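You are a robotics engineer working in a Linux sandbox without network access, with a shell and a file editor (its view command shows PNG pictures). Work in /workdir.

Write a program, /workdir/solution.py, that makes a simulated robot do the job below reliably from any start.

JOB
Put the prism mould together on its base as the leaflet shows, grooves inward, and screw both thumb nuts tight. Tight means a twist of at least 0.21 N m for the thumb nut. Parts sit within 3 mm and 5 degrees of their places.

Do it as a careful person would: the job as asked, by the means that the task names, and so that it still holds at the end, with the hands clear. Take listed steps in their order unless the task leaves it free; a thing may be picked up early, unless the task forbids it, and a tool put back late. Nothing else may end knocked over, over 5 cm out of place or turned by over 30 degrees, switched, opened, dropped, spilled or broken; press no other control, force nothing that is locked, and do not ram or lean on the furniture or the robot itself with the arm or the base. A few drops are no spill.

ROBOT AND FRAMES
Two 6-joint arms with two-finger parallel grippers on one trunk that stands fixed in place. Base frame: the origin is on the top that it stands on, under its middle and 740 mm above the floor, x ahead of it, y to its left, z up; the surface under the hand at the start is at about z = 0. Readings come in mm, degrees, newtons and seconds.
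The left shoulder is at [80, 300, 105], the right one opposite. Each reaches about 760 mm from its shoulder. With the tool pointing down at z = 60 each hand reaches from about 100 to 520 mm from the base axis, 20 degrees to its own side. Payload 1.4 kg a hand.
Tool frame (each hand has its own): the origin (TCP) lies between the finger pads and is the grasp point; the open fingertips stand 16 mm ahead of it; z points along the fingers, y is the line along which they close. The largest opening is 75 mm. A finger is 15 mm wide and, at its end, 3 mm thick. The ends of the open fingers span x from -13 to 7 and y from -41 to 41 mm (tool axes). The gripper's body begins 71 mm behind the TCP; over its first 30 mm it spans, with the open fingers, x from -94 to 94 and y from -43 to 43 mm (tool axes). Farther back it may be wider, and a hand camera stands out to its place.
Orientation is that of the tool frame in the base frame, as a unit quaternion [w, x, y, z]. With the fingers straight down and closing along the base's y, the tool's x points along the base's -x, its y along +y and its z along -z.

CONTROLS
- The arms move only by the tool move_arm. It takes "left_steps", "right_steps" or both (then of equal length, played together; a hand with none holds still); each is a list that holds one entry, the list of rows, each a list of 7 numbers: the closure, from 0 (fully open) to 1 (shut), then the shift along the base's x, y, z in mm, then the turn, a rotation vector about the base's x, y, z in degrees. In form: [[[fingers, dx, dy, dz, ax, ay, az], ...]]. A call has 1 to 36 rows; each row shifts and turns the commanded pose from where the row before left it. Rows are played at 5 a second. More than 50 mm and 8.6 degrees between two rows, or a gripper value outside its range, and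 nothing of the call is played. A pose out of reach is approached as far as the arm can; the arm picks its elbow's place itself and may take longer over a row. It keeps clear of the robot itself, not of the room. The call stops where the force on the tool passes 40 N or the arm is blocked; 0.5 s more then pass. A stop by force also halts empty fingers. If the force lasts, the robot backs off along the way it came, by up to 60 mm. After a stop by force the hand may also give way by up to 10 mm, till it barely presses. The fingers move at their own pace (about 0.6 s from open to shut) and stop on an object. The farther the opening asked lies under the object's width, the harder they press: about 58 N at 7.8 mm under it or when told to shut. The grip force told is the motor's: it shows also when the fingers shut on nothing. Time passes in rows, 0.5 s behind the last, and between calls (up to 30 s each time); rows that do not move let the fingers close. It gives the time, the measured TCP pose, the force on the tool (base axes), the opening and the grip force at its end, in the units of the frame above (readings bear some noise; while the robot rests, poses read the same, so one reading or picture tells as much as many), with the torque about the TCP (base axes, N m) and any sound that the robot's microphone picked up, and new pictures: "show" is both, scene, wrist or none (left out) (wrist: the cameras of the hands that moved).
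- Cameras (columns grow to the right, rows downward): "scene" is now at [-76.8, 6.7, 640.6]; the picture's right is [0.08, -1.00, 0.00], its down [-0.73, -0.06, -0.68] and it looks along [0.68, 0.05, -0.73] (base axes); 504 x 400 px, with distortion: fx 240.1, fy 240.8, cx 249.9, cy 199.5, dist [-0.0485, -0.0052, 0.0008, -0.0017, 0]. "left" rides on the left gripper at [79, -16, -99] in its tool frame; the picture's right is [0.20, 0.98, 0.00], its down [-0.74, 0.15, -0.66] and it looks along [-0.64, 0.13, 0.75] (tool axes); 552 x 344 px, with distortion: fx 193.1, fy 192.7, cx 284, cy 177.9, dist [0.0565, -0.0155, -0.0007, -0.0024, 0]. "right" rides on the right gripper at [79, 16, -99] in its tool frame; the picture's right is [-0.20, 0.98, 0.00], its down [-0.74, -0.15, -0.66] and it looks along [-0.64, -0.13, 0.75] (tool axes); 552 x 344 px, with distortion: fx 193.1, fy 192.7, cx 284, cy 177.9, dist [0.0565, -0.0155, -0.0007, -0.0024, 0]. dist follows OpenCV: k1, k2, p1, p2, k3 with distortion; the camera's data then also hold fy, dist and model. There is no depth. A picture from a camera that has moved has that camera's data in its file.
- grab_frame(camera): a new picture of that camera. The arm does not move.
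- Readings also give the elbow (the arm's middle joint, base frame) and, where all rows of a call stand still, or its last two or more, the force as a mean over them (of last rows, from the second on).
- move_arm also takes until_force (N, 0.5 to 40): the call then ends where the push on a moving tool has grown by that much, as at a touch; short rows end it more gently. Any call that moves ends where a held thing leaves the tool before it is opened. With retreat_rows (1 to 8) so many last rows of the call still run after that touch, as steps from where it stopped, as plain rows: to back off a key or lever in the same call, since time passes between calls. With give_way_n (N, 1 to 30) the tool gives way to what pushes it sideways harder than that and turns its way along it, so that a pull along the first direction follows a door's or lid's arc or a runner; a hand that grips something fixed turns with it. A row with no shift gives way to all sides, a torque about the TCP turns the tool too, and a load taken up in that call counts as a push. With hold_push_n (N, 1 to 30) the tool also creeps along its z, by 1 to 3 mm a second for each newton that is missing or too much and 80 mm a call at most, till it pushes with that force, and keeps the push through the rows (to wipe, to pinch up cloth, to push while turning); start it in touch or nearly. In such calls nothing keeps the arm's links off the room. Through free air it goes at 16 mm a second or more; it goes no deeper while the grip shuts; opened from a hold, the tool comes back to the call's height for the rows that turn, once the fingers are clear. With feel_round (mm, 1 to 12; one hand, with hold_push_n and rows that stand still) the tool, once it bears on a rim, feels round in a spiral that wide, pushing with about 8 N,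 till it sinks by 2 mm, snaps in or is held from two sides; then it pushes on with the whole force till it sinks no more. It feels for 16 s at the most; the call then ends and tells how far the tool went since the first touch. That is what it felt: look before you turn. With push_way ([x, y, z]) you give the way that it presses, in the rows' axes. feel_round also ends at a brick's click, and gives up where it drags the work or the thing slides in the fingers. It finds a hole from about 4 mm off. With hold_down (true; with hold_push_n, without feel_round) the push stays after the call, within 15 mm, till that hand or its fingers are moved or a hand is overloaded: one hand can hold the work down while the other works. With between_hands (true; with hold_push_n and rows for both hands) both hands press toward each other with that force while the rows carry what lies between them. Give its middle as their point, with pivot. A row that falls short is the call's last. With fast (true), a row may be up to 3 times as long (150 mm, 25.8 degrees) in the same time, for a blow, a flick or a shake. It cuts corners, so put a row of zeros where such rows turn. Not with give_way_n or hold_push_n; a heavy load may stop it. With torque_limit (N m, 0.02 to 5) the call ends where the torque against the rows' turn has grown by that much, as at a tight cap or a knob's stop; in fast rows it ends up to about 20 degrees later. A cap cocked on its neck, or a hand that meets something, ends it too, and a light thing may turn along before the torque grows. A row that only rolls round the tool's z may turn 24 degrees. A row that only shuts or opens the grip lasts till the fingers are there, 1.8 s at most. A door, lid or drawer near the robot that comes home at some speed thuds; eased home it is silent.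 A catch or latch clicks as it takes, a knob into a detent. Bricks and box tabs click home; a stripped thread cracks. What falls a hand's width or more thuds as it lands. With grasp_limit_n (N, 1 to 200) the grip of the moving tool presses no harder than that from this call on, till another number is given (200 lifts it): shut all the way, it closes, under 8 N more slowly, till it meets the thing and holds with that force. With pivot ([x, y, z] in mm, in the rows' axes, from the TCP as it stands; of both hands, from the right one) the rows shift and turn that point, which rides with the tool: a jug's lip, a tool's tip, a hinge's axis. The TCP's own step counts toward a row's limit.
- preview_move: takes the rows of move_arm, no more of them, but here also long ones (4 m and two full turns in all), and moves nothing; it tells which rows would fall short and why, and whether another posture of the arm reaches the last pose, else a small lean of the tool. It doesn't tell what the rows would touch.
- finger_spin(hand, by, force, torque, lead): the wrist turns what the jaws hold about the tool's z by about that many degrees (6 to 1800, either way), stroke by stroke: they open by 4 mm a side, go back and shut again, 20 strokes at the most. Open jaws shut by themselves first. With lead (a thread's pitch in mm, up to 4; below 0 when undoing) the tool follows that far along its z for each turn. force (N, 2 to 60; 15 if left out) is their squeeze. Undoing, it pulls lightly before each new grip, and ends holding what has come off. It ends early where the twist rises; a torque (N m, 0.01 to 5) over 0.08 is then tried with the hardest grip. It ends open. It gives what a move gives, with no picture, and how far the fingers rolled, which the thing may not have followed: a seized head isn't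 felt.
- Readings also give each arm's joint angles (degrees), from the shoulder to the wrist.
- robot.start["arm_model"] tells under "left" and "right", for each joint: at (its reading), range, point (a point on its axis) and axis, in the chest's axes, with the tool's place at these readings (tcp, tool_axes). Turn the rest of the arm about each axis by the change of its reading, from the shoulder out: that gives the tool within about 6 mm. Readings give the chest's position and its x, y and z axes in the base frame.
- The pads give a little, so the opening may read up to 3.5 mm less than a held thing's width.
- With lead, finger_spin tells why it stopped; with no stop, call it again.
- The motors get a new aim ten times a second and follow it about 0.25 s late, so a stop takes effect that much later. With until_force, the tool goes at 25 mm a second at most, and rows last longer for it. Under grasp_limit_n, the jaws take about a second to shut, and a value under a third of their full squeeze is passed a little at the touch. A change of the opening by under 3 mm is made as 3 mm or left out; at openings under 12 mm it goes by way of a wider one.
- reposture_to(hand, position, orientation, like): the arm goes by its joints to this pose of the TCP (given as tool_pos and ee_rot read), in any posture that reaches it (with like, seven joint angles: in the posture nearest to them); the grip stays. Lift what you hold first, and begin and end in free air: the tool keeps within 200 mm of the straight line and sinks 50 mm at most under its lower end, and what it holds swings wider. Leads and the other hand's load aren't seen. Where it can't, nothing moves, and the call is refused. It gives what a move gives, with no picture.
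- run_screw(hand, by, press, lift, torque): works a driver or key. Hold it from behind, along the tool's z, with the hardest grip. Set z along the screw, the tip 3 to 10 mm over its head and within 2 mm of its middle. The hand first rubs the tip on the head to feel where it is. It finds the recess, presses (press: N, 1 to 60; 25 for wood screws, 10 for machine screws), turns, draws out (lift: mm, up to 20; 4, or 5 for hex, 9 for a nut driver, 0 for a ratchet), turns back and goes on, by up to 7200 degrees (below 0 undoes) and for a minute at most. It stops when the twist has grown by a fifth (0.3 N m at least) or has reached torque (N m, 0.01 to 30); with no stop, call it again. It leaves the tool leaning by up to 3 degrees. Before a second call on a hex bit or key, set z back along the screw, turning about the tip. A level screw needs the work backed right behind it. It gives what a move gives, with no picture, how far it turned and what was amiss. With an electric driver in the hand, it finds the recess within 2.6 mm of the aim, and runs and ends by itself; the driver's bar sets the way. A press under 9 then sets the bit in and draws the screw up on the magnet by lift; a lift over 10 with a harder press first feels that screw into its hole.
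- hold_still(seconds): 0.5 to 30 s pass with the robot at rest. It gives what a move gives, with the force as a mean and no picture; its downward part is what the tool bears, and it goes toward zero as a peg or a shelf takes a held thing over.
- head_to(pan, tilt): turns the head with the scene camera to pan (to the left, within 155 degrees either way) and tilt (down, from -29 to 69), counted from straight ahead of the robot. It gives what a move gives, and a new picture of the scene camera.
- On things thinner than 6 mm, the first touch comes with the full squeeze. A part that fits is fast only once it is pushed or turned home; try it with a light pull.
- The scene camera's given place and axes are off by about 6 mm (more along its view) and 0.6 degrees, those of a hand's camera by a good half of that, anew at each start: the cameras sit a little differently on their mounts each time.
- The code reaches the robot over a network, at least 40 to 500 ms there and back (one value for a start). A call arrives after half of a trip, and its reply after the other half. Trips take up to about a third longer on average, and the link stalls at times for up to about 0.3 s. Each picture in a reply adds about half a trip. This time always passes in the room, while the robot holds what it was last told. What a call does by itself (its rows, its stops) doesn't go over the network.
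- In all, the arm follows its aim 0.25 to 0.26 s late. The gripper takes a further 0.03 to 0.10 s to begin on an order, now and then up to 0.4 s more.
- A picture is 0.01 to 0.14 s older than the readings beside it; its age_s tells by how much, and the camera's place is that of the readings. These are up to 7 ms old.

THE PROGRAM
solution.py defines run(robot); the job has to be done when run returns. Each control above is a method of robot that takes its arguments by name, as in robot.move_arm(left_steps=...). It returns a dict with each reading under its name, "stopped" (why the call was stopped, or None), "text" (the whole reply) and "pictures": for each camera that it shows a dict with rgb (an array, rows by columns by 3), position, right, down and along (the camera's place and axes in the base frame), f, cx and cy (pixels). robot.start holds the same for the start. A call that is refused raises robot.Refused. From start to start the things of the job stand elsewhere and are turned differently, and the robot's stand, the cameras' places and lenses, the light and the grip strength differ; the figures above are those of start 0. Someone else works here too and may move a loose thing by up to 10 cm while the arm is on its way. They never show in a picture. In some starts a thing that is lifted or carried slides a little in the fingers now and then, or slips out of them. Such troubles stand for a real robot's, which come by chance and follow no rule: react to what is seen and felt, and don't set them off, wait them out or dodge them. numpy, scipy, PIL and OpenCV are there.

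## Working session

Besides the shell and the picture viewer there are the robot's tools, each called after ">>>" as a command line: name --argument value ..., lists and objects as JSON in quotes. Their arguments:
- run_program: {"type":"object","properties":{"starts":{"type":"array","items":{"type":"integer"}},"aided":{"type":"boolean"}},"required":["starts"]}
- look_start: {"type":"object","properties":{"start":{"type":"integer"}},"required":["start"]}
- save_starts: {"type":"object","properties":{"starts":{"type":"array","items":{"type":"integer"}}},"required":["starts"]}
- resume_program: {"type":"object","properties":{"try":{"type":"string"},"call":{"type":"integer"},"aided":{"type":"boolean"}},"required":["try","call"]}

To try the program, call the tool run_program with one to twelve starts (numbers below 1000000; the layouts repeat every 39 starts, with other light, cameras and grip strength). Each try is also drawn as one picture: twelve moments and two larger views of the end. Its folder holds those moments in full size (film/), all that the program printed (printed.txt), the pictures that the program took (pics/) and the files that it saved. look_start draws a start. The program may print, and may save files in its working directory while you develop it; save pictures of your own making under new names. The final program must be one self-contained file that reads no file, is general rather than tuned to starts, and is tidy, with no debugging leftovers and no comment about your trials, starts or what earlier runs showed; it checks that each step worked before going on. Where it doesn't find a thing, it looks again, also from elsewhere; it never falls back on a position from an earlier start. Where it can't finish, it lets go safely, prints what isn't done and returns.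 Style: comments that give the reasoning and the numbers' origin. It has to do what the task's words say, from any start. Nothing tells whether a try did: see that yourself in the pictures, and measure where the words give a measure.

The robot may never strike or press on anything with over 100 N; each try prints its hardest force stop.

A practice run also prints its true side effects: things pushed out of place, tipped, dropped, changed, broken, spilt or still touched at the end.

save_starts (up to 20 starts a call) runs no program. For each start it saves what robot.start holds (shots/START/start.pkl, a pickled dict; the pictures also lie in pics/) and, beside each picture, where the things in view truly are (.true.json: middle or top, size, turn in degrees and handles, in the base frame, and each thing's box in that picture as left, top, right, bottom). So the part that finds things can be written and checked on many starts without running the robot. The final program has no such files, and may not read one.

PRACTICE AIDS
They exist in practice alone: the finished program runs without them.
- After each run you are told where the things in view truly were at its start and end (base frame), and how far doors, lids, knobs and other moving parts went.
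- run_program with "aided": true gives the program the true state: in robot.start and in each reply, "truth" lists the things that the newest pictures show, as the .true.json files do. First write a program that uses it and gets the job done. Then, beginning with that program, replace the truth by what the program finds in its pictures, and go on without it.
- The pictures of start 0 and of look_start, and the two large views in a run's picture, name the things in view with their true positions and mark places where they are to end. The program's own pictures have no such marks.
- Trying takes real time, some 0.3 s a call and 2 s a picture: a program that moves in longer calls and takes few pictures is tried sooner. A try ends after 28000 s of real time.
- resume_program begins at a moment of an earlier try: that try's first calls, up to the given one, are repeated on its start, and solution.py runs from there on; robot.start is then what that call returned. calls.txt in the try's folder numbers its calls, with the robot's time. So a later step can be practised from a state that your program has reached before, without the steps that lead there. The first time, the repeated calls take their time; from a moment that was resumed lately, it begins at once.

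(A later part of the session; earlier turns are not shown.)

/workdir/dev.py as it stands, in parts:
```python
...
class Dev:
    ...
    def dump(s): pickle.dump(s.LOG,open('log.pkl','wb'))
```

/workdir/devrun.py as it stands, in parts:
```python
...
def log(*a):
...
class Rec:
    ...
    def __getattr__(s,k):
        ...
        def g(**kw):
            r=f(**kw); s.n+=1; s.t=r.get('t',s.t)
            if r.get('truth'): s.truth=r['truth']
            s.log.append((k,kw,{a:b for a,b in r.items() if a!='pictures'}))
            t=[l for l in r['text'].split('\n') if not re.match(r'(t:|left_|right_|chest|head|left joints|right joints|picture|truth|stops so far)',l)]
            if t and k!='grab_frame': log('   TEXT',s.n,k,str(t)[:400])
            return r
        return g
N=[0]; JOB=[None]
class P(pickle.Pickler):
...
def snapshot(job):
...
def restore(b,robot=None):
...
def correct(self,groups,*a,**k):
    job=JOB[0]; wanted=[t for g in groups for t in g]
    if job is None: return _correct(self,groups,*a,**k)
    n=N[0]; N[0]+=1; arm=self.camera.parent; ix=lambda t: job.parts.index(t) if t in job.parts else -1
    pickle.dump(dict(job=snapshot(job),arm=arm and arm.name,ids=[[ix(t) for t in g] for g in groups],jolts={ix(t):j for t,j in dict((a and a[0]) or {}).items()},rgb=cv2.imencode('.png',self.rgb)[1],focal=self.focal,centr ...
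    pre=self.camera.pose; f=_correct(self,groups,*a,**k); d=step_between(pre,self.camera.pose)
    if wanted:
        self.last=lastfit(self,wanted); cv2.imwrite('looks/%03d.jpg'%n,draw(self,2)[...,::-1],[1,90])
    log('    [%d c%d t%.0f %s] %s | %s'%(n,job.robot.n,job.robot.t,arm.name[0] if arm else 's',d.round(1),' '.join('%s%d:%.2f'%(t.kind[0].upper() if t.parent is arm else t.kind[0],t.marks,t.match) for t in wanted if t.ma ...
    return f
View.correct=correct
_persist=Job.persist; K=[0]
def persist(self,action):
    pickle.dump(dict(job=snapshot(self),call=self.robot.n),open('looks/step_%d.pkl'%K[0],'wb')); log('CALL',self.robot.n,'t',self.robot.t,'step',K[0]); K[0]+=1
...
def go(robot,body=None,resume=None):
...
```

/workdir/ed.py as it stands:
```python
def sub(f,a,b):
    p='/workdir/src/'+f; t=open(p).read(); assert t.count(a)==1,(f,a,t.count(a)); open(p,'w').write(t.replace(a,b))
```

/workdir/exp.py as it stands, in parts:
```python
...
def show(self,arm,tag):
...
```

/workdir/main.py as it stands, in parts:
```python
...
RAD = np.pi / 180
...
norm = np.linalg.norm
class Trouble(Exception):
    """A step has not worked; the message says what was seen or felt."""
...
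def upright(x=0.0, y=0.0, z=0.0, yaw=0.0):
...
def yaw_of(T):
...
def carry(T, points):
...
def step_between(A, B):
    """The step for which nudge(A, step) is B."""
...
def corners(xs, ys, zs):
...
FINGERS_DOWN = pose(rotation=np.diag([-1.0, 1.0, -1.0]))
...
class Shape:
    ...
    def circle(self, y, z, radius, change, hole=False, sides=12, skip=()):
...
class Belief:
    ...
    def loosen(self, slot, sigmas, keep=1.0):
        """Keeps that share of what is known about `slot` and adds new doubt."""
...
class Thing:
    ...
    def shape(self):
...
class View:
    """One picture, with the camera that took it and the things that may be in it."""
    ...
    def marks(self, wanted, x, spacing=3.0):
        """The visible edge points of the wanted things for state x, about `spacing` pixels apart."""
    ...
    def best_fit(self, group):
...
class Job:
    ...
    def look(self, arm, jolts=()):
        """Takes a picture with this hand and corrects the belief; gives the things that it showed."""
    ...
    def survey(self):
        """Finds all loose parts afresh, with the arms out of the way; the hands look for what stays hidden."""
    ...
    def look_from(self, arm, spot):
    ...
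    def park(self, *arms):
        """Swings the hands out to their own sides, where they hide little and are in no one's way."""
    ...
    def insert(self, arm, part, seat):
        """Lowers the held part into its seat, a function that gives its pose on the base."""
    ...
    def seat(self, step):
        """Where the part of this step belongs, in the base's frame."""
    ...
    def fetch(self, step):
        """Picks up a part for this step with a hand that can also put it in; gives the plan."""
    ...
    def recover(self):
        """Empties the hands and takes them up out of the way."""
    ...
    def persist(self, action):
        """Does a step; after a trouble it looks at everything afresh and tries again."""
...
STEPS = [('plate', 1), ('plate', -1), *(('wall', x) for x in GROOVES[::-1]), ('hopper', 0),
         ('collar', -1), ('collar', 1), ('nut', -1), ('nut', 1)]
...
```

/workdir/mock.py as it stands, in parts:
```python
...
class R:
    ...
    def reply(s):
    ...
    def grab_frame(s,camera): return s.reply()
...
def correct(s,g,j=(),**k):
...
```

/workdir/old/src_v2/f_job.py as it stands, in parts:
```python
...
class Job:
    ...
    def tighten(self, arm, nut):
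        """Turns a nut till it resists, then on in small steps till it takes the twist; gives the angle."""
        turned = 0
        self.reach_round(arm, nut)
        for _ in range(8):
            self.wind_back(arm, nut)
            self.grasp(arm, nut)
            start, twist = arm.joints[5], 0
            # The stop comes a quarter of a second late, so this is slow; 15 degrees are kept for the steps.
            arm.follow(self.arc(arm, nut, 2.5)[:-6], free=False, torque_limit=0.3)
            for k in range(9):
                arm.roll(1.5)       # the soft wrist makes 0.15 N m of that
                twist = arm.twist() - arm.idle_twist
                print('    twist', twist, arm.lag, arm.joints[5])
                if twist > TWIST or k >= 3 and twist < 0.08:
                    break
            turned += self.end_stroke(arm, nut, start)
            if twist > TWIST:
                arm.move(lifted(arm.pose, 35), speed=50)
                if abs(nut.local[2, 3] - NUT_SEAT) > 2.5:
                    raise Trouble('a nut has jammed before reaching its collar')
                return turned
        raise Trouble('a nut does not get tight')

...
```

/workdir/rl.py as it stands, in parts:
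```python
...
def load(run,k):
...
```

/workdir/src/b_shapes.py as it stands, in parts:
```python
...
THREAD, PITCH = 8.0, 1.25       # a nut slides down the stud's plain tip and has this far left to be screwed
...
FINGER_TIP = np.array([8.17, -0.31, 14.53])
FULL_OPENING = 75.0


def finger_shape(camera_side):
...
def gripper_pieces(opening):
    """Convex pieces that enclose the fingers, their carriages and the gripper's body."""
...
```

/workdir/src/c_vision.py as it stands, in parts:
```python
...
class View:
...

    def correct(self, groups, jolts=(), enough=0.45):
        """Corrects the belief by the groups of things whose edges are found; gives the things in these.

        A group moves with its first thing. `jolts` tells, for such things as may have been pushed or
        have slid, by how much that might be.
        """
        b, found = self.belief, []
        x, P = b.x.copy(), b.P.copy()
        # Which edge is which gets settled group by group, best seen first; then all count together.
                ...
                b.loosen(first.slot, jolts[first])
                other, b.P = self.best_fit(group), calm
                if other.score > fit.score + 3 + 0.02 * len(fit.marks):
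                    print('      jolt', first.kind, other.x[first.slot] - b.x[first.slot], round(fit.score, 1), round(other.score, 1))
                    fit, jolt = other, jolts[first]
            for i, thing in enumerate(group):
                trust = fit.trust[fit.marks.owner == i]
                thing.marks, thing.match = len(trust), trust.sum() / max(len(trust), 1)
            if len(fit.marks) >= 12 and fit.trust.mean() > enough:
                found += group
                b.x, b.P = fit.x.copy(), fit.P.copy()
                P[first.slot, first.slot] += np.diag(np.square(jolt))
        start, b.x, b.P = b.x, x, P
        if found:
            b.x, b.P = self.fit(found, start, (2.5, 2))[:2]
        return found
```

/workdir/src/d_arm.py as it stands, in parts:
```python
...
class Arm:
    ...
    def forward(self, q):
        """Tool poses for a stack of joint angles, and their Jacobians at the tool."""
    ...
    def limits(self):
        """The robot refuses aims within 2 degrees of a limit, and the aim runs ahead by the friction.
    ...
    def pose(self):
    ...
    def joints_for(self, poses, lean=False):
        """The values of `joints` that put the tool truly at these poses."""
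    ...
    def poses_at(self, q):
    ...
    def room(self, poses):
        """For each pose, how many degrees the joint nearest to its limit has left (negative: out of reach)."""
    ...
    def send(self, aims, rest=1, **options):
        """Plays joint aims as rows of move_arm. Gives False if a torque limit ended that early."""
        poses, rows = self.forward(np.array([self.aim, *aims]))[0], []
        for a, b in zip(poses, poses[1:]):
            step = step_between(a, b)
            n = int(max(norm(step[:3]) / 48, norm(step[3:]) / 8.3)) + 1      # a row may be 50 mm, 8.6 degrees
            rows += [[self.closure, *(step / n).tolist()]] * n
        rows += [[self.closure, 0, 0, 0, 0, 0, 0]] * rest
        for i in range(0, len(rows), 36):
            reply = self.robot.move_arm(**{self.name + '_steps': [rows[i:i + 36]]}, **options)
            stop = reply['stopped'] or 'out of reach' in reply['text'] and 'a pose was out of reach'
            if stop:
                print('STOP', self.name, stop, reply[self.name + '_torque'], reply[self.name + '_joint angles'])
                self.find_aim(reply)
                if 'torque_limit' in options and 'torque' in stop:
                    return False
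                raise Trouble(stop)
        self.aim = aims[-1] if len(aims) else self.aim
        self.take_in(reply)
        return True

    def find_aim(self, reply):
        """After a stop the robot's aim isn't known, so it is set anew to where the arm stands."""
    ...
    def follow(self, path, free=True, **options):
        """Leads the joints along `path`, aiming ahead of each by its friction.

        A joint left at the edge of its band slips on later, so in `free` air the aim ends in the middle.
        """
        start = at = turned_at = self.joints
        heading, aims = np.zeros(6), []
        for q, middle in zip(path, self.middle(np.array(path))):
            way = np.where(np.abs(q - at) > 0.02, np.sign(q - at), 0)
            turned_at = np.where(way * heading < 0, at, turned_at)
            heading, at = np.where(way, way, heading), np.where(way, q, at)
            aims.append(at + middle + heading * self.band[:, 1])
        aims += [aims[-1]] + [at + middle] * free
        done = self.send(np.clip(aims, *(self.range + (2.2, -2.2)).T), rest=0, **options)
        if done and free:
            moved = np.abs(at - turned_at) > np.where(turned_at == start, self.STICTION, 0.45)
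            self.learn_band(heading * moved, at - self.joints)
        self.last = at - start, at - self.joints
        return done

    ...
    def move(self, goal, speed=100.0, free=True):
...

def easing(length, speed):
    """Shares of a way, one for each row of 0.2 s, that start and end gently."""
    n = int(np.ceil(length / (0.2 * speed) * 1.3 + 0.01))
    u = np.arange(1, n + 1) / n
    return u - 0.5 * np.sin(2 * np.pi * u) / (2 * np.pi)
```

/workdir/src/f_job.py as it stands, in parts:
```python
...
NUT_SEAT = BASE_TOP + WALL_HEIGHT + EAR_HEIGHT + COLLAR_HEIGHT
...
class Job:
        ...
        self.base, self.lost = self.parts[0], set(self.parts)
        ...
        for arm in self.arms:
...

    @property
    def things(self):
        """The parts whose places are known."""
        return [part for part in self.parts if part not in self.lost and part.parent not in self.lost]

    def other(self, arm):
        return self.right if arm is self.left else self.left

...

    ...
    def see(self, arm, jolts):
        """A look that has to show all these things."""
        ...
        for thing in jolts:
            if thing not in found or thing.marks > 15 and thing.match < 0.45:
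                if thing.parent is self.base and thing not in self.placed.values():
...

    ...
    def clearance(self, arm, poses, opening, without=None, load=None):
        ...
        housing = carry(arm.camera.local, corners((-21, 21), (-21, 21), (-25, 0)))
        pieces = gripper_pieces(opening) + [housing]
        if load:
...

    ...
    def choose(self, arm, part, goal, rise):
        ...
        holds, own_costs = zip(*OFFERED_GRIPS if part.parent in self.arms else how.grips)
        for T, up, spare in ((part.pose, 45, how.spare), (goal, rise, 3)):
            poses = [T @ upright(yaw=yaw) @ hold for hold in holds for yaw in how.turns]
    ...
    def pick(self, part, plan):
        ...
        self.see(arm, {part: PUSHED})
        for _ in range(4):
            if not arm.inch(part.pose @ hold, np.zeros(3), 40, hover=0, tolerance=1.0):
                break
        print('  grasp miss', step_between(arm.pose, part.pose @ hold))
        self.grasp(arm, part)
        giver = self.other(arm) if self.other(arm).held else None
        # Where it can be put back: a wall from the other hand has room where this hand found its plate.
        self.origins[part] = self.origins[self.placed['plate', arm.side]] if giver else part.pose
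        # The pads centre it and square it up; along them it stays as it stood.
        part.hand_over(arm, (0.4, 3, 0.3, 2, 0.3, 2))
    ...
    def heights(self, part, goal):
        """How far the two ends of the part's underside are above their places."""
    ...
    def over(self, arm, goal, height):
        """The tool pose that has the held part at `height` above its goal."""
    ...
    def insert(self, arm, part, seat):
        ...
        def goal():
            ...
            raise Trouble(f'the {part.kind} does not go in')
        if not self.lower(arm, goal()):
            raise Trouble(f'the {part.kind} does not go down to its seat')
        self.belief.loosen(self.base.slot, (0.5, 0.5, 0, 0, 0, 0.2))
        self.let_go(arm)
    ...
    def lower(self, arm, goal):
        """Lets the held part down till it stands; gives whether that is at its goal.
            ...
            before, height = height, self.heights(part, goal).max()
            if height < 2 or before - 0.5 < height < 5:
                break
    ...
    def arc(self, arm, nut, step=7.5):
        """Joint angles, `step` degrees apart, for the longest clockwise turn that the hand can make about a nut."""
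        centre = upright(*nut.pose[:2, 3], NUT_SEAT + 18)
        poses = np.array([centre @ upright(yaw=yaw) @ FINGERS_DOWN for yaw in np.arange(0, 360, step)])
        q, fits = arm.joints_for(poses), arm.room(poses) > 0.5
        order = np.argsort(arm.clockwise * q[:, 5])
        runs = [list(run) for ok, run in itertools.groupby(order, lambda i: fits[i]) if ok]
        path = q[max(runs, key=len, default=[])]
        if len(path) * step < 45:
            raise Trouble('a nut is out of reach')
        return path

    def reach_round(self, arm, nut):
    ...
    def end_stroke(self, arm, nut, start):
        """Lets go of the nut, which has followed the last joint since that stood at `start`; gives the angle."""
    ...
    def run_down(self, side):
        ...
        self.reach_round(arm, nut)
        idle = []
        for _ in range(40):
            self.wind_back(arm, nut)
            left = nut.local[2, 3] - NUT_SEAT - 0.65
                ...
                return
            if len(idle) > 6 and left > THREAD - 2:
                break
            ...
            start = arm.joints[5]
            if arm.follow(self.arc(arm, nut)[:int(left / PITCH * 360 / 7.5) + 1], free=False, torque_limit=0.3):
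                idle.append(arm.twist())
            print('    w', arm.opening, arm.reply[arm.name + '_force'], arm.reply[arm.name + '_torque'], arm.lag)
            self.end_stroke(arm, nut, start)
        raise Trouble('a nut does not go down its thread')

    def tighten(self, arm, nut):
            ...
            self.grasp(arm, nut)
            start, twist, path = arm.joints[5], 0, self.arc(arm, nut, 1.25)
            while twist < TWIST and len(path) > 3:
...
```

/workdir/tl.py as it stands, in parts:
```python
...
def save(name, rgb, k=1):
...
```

View /workdir/v/a.png

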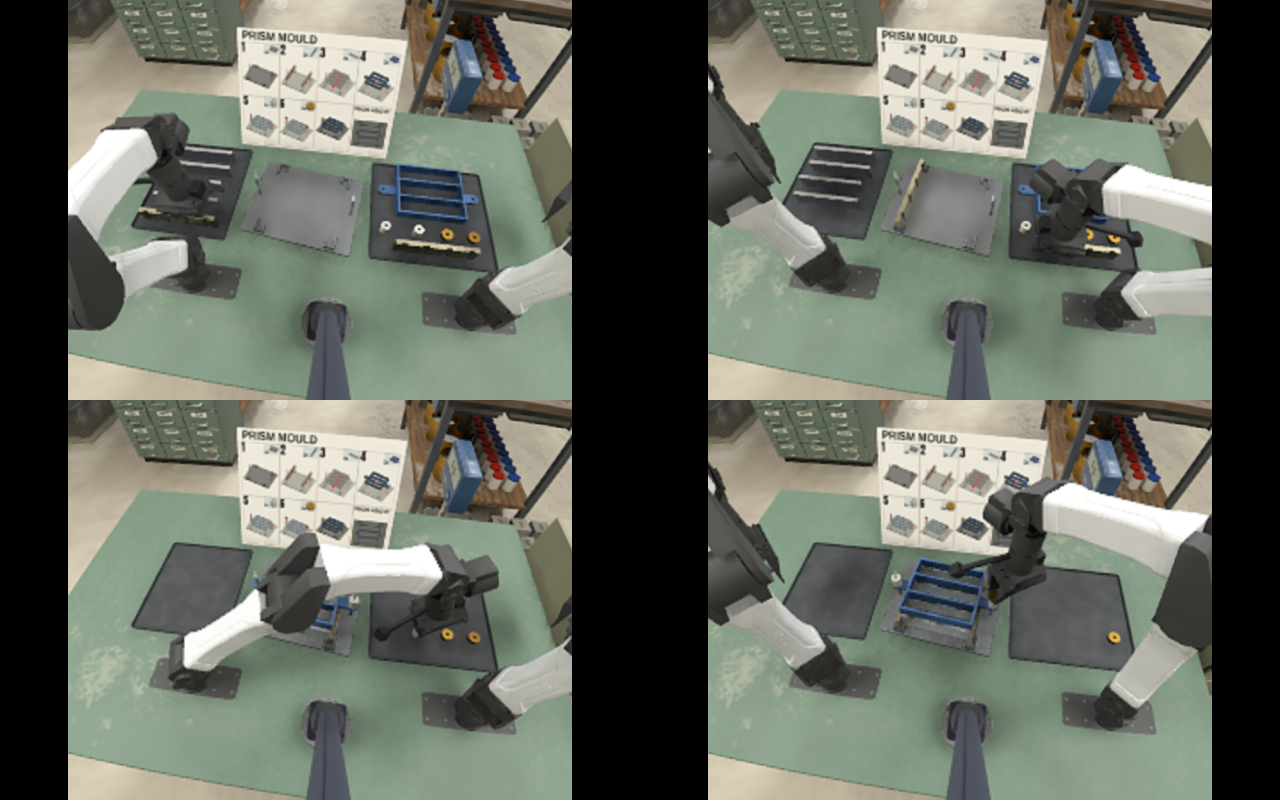

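```bash
cd /workdir; cat > t36.py <<'E'
from rl import *
import os
P=[]
for run in sorted(glob.glob('runs/024_*')):
    for f in sorted(glob.glob(run+'/looks/[0-9]*.pkl')):
        d=pickle.load(open(f,'rb')); job=devrun.restore(d['job']); arm=getattr(job,d['arm']); T=inv(arm.pose)
        for t in job.things:
            if t is arm.held: continue
            p=carry(T@t.pose,t.shape.point)
            p=p[(p[:,0]<-20)&(p[:,0]>-120)&(np.abs(p[:,1])<50)&(p[:,2]<0)]
            P.append(np.c_[p,np.full(len(p),arm.opening)])
P=np.vstack(P); np.save('/tmp/P.npy',P)
im=np.full((900,1200,3),255,np.uint8)
for x,y,z,o in P:
    cv2.circle(im,(int((x+120)*10),int(-z*10)),2,(255,0,0) if abs(y)<o/2 else (0,0,255) if abs(y)<o/2+26 else (0,160,0),-1)
cv2.polylines(im,[np.array([((x+120)*10,-z*10) for x,z in ((-8,16),(-29,-12),(-66,-54),(-70,-62),(-70,-70),(-94,-70),(-94,-90))],np.int32)],False,(0,0,0),2)
cv2.circle(im,(300,500),8,(0,0,0),2)
cv2.imwrite('v/a.png',im[::-1])
E
time python t36.py
```

```text
real	0m4.708s
user	0m4.204s
sys	0m0.358s
```

View /workdir/v/a.png

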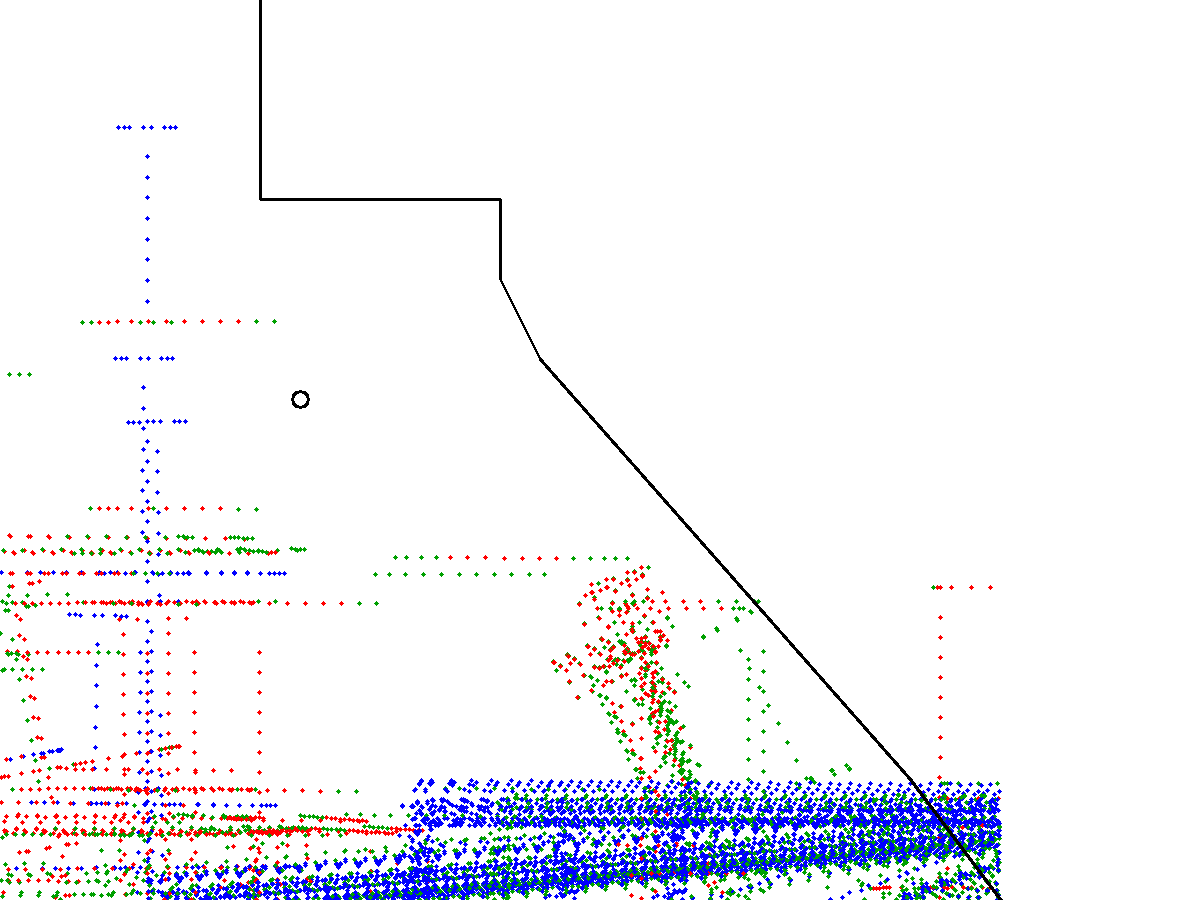

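```bash
cd /workdir; cp -r src old/src_v4; cat > t37.py <<'E'
from rl import *
import os,random
random.seed(0); rows=[]
def stats(view,g,t):
    fit=view.best_fit(g); o=fit.marks.owner==g.index(t); tr=fit.trust[o]; sure=fit.marks.change[o].any(1)
    w=np.where(sure,1,.25)
    return (len(tr),sure.sum(),tr.mean() if len(tr) else 0,(w*tr).sum()/max(w.sum(),1e-9))
for run in sorted(glob.glob('runs/024_*'))[int(sys.argv[1])::2]:
    run=run[5:]
    for k in range(len(glob.glob('runs/'+run+'/looks/[0-9]*.pkl'))):
        if k>115: break
        d,job,arm,view,groups,jolts=load(run,k)
        for t in jolts:
            if t.kind=='base' or t.parent is job.base: continue
            g=[t]; job.belief.loosen(t.slot,jolts[t])
            rows.append((run,k,t.kind,t.parent is not None,1,*stats(view,g,t)))
            if t.parent is None and random.random()<.6:
                a=random.random()*6.28; r=random.uniform(25,70); t.anchor=upright(r*np.cos(a),r*np.sin(a))@t.anchor
                rows.append((run,k,t.kind,False,0,*stats(view,g,t)))
pickle.dump(rows,open('/tmp/rows%s.pkl'%sys.argv[1],'wb'))
E
export OMP_NUM_THREADS=1; time (python t37.py 0 & python t37.py 1; wait); cat > t38.py <<'E'
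import pickle,numpy as np
np.set_printoptions(precision=2,suppress=True,linewidth=200)
R=pickle.load(open('/tmp/rows0.pkl','rb'))+pickle.load(open('/tmp/rows1.pkl','rb'))
for k in ('plate','wall','hopper','collar','nut'):
    for held,pos in ((0,1),(1,1),(0,0)):
        r=np.array([x[5:] for x in R if x[2]==k and x[3]==held and x[4]==pos and x[5]>=12])
        q=(0,2,5,10,50) if pos else (50,75,90,95,100)
        print(k,'held' if held else 'free','pos' if pos else 'neg',len(r),np.percentile(r[:,2],q),np.percentile(r[:,3],q))
E
python t38.py
```

```text
plate free pos 76 [0.63 0.65 0.69 0.7  0.78] [0.65 0.7  0.72 0.74 0.83]
plate held pos 151 [0.65 0.7  0.73 0.78 0.83] [0.63 0.66 0.71 0.73 0.84]
plate free neg 48 [0.52 0.72 0.78 0.84 0.89] [0.48 0.75 0.85 0.86 0.89]
wall free pos 123 [0.53 0.57 0.58 0.62 0.72] [0.53 0.56 0.58 0.63 0.75]
wall held pos 183 [0.41 0.44 0.46 0.59 0.78] [0.46 0.49 0.52 0.6  0.75]
wall free neg 69 [0.53 0.67 0.73 0.78 0.84] [0.54 0.72 0.78 0.83 0.88]
hopper free pos 30 [0.87 0.87 0.87 0.87 0.88] [0.87 0.87 0.87 0.87 0.88]
hopper held pos 58 [0.84 0.84 0.84 0.84 0.85] [0.84 0.84 0.84 0.84 0.85]
hopper free neg 20 [0.52 0.65 0.71 0.75 0.88] [0.52 0.65 0.71 0.75 0.88]
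collar free pos 66 [0.77 0.79 0.8  0.81 0.89] [0.74 0.77 0.78 0.81 0.89]
collar held pos 81 [0.64 0.66 0.67 0.72 0.85] [0.57 0.59 0.62 0.67 0.83]
collar free neg 36 [0.25 0.36 0.39 0.46 0.7 ] [0.22 0.33 0.39 0.43 0.72]
nut free pos 54 [0.09 0.1  0.29 0.78 0.87] [0.08 0.08 0.26 0.76 0.89]
nut held pos 46 [0.68 0.71 0.73 0.75 0.84] [0.61 0.66 0.68 0.71 0.83]
nut free neg 30 [0.18 0.21 0.32 0.33 0.89] [0.16 0.2  0.28 0.31 0.9 ]
real	3m50.256s
user	6m28.812s
sys	0m16.579s
```

```bash
cd /workdir; cat > e1.py <<'E'
from ed import sub
# held parts
sub('c_vision.py','''    @property
    def local(self):''','''    @property
    def enough(self):
        """The share of its edges that a picture must show. Less will do in a hand, which feels that it is there."""
        return 0.3 if isinstance(self.parent, Arm) else 0.45

    @property
    def local(self):''')
sub('c_vision.py','def correct(self, groups, jolts=(), enough=0.45):','def correct(self, groups, jolts=()):')
sub('c_vision.py','fit.trust.mean() > enough:','fit.trust.mean() > (0.45 if first.kind == \'fingers\' else first.enough):')
sub('f_job.py','thing.match < 0.45:','thing.match < thing.enough:')
# reach
sub('d_arm.py','''Gives False if a torque limit ended that early."""''','''Gives False if a torque limit or the arm's reach cut that short."""''')
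sub('d_arm.py','''            stop = reply['stopped'] or 'out of reach' in reply['text'] and 'a pose was out of reach'
            if stop:
                print('STOP', self.name, stop, reply[self.name + '_torque'], reply[self.name + '_joint angles'])
                self.find_aim(reply)
                if 'torque_limit' in options and 'torque' in stop:
                    return False
                raise Trouble(stop)
''','''            stop = reply['stopped']
            if stop or 'out of reach' in reply['text']:
                print('STOP', self.name, stop, reply[self.name + '_torque'], reply[self.name + '_joint angles'])
                self.find_aim(reply)
                if stop and not ('torque_limit' in options and 'torque' in stop):
                    raise Trouble(stop)
                return False
''')
sub('d_arm.py','''        if done and free:
''','''        if not done and norm((self.forward(at)[0] - self.forward(self.joints)[0])[0, :3, 3]) > 15:
            raise Trouble('a pose is out of reach')
        if done and free:
''')
sub('d_arm.py','''


def easing''','''

def easing''')
sub('f_job.py','''        print('  grasp miss', step_between(arm.pose, part.pose @ hold))
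''','''        print('  grasp miss', step_between(arm.pose, part.pose @ hold))
        if norm(step_between(arm.pose, part.pose @ hold)[:3]) > 7:
            raise Trouble(f'the hand does not get round the {part.kind}')
''')
sub('f_job.py','((part.pose, 45, how.spare)','((part.pose, 55, how.spare)')
# heel
sub('f_job.py','pieces = gripper_pieces(opening) + [housing]','pieces = gripper_pieces(opening) + [housing, HEEL]')
sub('b_shapes.py','''FULL_OPENING = 75.0
''','''FULL_OPENING = 75.0
HEEL = corners((-94, -60), (-45, 45), (-47, -70))       # behind the fingers, where the camera can't see it
''')
# local retry
sub('f_job.py','''        if not self.lower(arm, goal()):
            raise Trouble(f'the {part.kind} does not go down to its seat')
''','''        for _ in range(4):
            if self.lower(arm, goal()):
                break
            # It has caught on an edge or slid in the fingers; lifted a little, it can centre itself again.
            arm.move(self.over(arm, goal(), self.heights(part, goal()).max() + 4), speed=25)
            self.see(arm, jolts)
        else:
            raise Trouble(f'the {part.kind} does not go down to its seat')
''')
sub('f_job.py','if height < 2 or before - 0.5 < height < 5:','if not 2 < height < 8 + depth / 2 or before - 0.5 < height:')
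# arcs
sub('f_job.py','''        """Joint angles, `step` degrees apart, for the longest clockwise turn that the hand can make about a nut."""
        centre = upright(*nut.pose[:2, 3], NUT_SEAT + 18)
        poses = np.array([centre @ upright(yaw=yaw) @ FINGERS_DOWN for yaw in np.arange(0, 360, step)])
        q, fits = arm.joints_for(poses), arm.room(poses) > 0.5
        order = np.argsort(arm.clockwise * q[:, 5])
        runs = [list(run) for ok, run in itertools.groupby(order, lambda i: fits[i]) if ok]
        path = q[max(runs, key=len, default=[])]
        if len(path) * step < 45:
            raise Trouble('a nut is out of reach')
        return path
''','''        """Joint angles, `step` degrees apart, for a clockwise stroke about a nut.

        At long reach the wrist's limit cuts the circle into two arcs. The hand keeps to the one that
        it is in, and leans a little only if both are too short.
        """
        centre = upright(*nut.pose[:2, 3], NUT_SEAT + 18)
        q = arm.joints_for([centre @ upright(yaw=yaw) @ FINGERS_DOWN for yaw in np.arange(0, 360, step)], lean=True)
        q = q[np.argsort(arm.clockwise * q[:, 5])]
        lean, within = np.arccos(-arm.poses_at(q)[:, 2, 2].clip(-1, 1)) / RAD, np.abs(q[:, 5]) < arm.limits()[5, 1] - 0.5
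        for most in (0.3, 1.5, 3, 5):
            fits = within & (lean < most)
            arcs = [q[list(run)] for ok, run in itertools.groupby(range(len(q)), fits.__getitem__) if ok]
            path = max(arcs, key=lambda arc: len(arc) * step - 0.3 * np.abs(arc[:, 5] - arm.joints[5]).min(), default=[])
            if len(path) * step >= 60:
                return path
        raise Trouble('a nut is out of reach')

    def stroke(self, arm, nut, step):
        """The part of the arc that still lies ahead of the hand."""
        path = self.arc(arm, nut, step)
        return path[arm.clockwise * (path[:, 5] - arm.joints[5]) > 0]
''')
sub('f_job.py','''        idle = []
        for _ in range(40):
''','''        idle, turned = [], 0.0
        for _ in range(60):
''')
sub('f_job.py','if len(idle) > 6 and left > THREAD - 2:','if left > THREAD + 3 - turned / 360 * PITCH * 0.7:      # it lags far behind its thread')
sub('f_job.py','self.arc(arm, nut)[:int(left / PITCH * 360 / 7.5) + 1]','self.stroke(arm, nut, 7.5)[:int(left / PITCH * 360 / 7.5)]')
sub('f_job.py','''            self.end_stroke(arm, nut, start)
        raise Trouble('a nut does not go down''','''            turned += self.end_stroke(arm, nut, start)
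        raise Trouble('a nut does not go down''')
sub('f_job.py','0, self.arc(arm, nut, 1.25)','0, self.stroke(arm, nut, 1.25)')
E
python e1.py; sh build.sh; cat > t35.py <<'E'
from rl import *
d,job,arm,view,groups,jolts=load('024_start54',173)
nut=job.placed['nut',-1]
for off in (4,2,0,-2,-4,-6):
    arm.belief.x[arm.offset.start+3]=-2+off
    try:
        a,b=job.arc(arm,nut),job.arc(arm,nut,1.25); print(off-2,a[[0,-1],5],b[[0,-1],5],(np.arccos(-arm.poses_at(a)[:,2,2].clip(-1,1))/RAD).max(), a[:,2].min())
    except Trouble as e: print(off-2,e)
E
python t35.py; grep -h "stroke" runs/024_start5[1356]/dev.txt | awk '{printf "%s:%.1f ", $2,$4}' | cut -c1-900; cat topple.py; cat mock.py | head -60
```

```text
2 [-105.98  107.07] [-112.44  113.59] 0.03673287299185996 51.57723061311767
0 [ 34.23 107.07] [ 28.5  113.59] 0.0078800730060561 56.8279593613327
-2 [ 48.13 107.07] [ 46.96 113.59] 0.18409483914997965 61.120502857702704
-4 [ 48.13 107.07] [ 46.96 113.59] 1.4136980804021144 63.34950214470132
-6 [ 48.13 107.07] [ 43.47 113.59] 2.6620145483815856 65.54297050922085
-8 [ 34.23 107.07] [ 30.78 113.59] 4.788837684336691 65.67855043295066
32:90.0 32:89.0 32:88.1 32:87.2 32:86.5 32:85.7 32:84.9 32:84.0 32:83.3 32:82.7 32:90.0 32:89.0 32:88.1 32:87.3 32:86.5 32:85.3 32:84.4 32:83.5 32:82.7 32:82.7 32:81.7 32:82.6 32:81.7 33:90.0 33:89.0 33:88.0 33:87.2 33:86.4 33:85.4 33:84.4 33:83.5 33:82.7 32:90.0 32:89.1 32:88.3 32:87.5 32:86.7 32:85.9 32:85.0 32:84.2 32:83.5 32:82.7 32:82.7 33:83.0 33:82.0 32:82.0 32:90.0 32:89.0 32:88.0 32:87.2 32:86.4 32:85.5 32:84.5 32:83.8 32:82.8 33:90.0 33:89.1 33:88.2 33:87.5 33:86.6 33:85.8 33:84.7 33:83.9 33:83.2 33:82.6 33:82.6 32:82.7 32:81.7 32:81.9 32:90.0 32:89.0 32:88.2 32:87.3 32:86.6 32:85.9 32:85.0 32:84.1 32:83.3 32:82.7 33:90.0 33:89.1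 33:88.3 33:87.5 33:86.6 33:85.8 33:84.8 33:84.1 33:83.1 33:82.8 33:82.7 32:82.7 33:82.0 
from devrun import *
import main
def body(job):
    steps=list(job.steps())
    for s in steps[:2]: job.persist(s[1])
    walls=sorted([p for p in job.things if p.kind=='wall'],key=lambda p:p.pose[0,3])
    k,way=CASES[int(re.search(r'start(\d+)',os.getcwd()).group(1))%len(CASES)] if re.search(r'start(\d+)',os.getcwd()) else CASES[int(job.robot.start['left_tool_pos'][2]*10)%len(CASES)]
    log('TOPPLE',k,way,os.getcwd())
    part=walls[k]; arm=job.left
    plan=job.choose(arm,part,job.base.pose@job.seat(('wall',25.)),52)
    job.hover(part,plan); job.pick(part,plan)
    O=job.origins[part]; s=way*np.sign(O[0,1])
    arm.move(job.over(arm,O@pose(rotation=turn((-s*22,0,0))),3),speed=30,free=False)
    arm.set_opening(34); arm.move(lifted(arm.pose,50),speed=40); arm.set_opening(0)
    job.recover(); job.dropped_at=O; job.survey()
    for s in steps[2:6]: job.persist(s[1])
    job.park(*job.arms)
CASES=[(0,-1),(1,1),(3,1),(2,-1)]
"""dry run against a crude robot, to catch slips of the pen"""
import main,pickle,numpy as np,devrun,os,sys,json
from main import *
S=sys.argv[1] if len(sys.argv)>1 else '19'
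st=pickle.load(open(f'shots/{S}/start.pkl','rb'))
pk=pickle.load(open(f'runs/017_start{S}/parked.pkl','rb'))
class R:
    Refused=RuntimeError
    def __init__(s):
        s.start=dict(st); s.start['pictures']=dict(st['pictures'],scene=pk[0][1]); s.arms={n:Arm(s,n,Belief()) for n in('left','right')}; s.q={n:a.reading for n,a in s.arms.items()}; s.w={n:75 for n in s.q}; s.tw=0
    def reply(s):
        r=dict(s.start); r.update(stopped=None,text='')
        for n,a in s.arms.items():
            rd=(s.q[n]+Arm.FLEX*a.aim)/(1+Arm.FLEX); T=a.forward(rd)[0][0]; q=np.insert(rd,2,0); x,y,z,w=Rotation.from_matrix(T[:3,:3]).as_quat()
            r[n+'_tool_pos']=T[:3,3]; r[n+'_ee_rot']=[w,x,y,z]; r[n+'_joint angles']=q.tolist(); r[n+'_grip_width']=s.w[n]; r[n+'_torque']=[0,0,s.tw]
        return r
    def grab_frame(s,camera): return s.reply()
    def move_arm(s,show=None,**k):
        for n,a in s.arms.items():
            rows=k.get(n+'_steps',[[]])[0]
            if rows: s.tw=s.tw+.15 if len(rows)==2 and abs(rows[0][6])>1 else 0
            for row in rows:
                a.aim=a.inverse(nudge(a.forward(a.aim)[0][0],np.array(row[1:]))[None])[0]
                A=devrun.JOB[0].arms[n=='right']; mid=a.aim-A.middle(s.q[n])[0]+A.band[:,0]; f=np.array(Arm.FRICTION)
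                s.q[n]=np.clip(s.q[n],mid-f,mid+f); s.w[n]=max(75*(1-row[0]),W[0])
        return s.reply()
W=[0]
_g=Job.grasp
def grasp(self,arm,part,*a): W[0]=HANDLING[part.kind].width; _g(self,arm,part,*a)
Job.grasp=grasp
def correct(s,g,j=(),**k):
    for t in sum(g,[]): t.match=1
    return sum(g,[])
View.correct=correct
_f=View.face
View.face=lambda s,t: _f(s,t) if s.camera.parent is None else False
os.makedirs('/tmp/m',exist_ok=True); os.chdir('/tmp/m'); devrun.go(R())
```

```bash
cd /workdir; python - <<'E'
t=open('devrun.py').read()
t=t.replace('''            r=f(**kw); s.n+=1;''','''            job=JOB[0]
            if k=='move_arm' and DROP[0] is not None:
                name=[a for a in kw if a.endswith('_steps')][0]; rows=kw[name][0]; arm=getattr(job,name[:-6])
                if arm.held and len(rows)>2:
                    if DROP[0]>=len(rows): DROP[0]-=len(rows)
                    else:
                        n=DROP[0]; DROP[0]=None; c=1-(arm.opening+9)/75
                        rows=(rows[:n]+[[c,*r[1:]] for r in rows[n:n+3]])[:35]+[[c,0,0,0,0,0,0]]
                        f(**{name:[rows]}); s.n+=1; r=f(**{name:[[[1,0,0,0,0,0,0]]*3]}); s.n+=1
                        log('FORCED DROP',arm.held.kind,n)
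                        return dict(r,stopped='the held thing left the tool (forced)')
            r=f(**kw); s.n+=1;''')
t=t.replace('N=[0]; JOB=[None]','N=[0]; JOB=[None]; DROP=[None]')
t+='''
def seed(job):
    p=job.robot.start['left_tool_pos']+job.robot.start['right_tool_pos']; return int(sum(abs(a)*10*(i+1) for i,a in enumerate(p)))
'''
open('devrun.py','w').write(t)
E
cat > dropdata.py <<'E'
from devrun import *
import main,random
C=[0]
def shot(job,view,tag,**k):
    pickle.dump(dict(job=snapshot(job),arm=view.camera.parent and view.camera.parent.name,rgb=cv2.imencode('.png',view.rgb)[1],focal=view.focal,centre=view.centre,dist=view.dist,truth=job.robot.truth,**k),open('looks/drop%d_%s.pkl'%(C[0],tag),'wb'))
def drop(job,step,rng):
    try:
        part,plan=job.fetch(step); kind=part.kind; DROP[0]=rng.randint(3,34)
        try: job.insert(plan.arm,part,lambda: job.seat(step)@upright(yaw=plan.seat_turn)); job.placed[step]=part; DROP[0]=None; return
        except Trouble as e: log('dropped',e)
        DROP[0]=None
        job.recover(); job.park(*job.arms); C[0]+=1
        pic=job.robot.grab_frame(camera='scene')['pictures']['scene']; shot(job,View(pic,job.scene,job.things),'s',kind=kind)
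        D=job.dropped_at; log('DROPPED',kind,D[:3,3],yaw_of(D),[(t['centre'],t.get('yaw'),t.get('tilt')) for t in job.robot.truth if kind in t['name']])
        arm=plan.arm
        for i,pan in enumerate((0,70)):
            yaw=np.arctan2(*(D[:2,3]-arm.points[0,:2])[::-1])/RAD+pan*arm.side
            job.look_from(arm,upright(*D[:2,3],0,yaw)); job.look(arm); shot(job,job.view(arm),'h%d'%i,kind=kind)
    except Trouble as e: log('Trouble:',e); job.recover()
def body(job):
    rng=random.Random(seed(job)); typ=TYPES.get(seed(job),seed(job)%4); log('TYPE',typ,seed(job))
    job.survey()
    P=lambda s: job.persist(partial(job.place,s)); D=lambda s: drop(job,s,rng)
    S=STEPS
    if typ==0:
        for s in (S[1],S[0],S[6],S[7],S[7],S[9],S[9]): D(s)
    else:
        P(S[0]); P(S[1])
        if typ==1: D(S[2]); P(S[3]); D(S[4]); D(S[5]); D(S[6])
        if typ==2: P(S[2]); P(S[3]); D(S[4]); D(S[5]); D(S[6]); D(S[9]); D(S[7])
        if typ==3:
            for s in S[2:7]: P(s)
            for s in (S[7],S[8],S[9],S[9]): D(s)
    job.park(*job.arms)
TYPES={}
import pickle as _p
for i,s in enumerate((2,4,5,6,7,9,10,11,13,14,16,18)):
    st=_p.load(open('/workdir/shots/%d/start.pkl'%s,'rb')); p=st['left_tool_pos']+st['right_tool_pos']
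    TYPES[int(sum(abs(a)*10*(i+1) for i,a in enumerate(p)))]=(0,1,2,0,1,2,0,1,2,3,3,3)[i]
E
cat > solution.py <<'E'
import sys; sys.path.insert(0,'/workdir')
import devrun,dropdata
def run(robot): devrun.go(robot,dropdata.body)
E
python -c "import dropdata; print(dropdata.TYPES)"; time python mock.py 19; tail -3 /tmp/m/dev.txt; grep -c Trouble /tmp/m/dev.txt
```

```text
{51152: 0, 51151: 1, 51118: 2, 51203: 0, 51054: 1, 51093: 2, 51167: 0, 51248: 1, 51578: 2, 51033: 3, 51265: 3, 51146: 3}
   TEXT 467 move_arm ['']
   TEXT 468 move_arm ['']
real s 12.754034280776978 cpu 17.179024432
0
real	0m13.153s
user	0m17.080s
sys	0m0.148s
```

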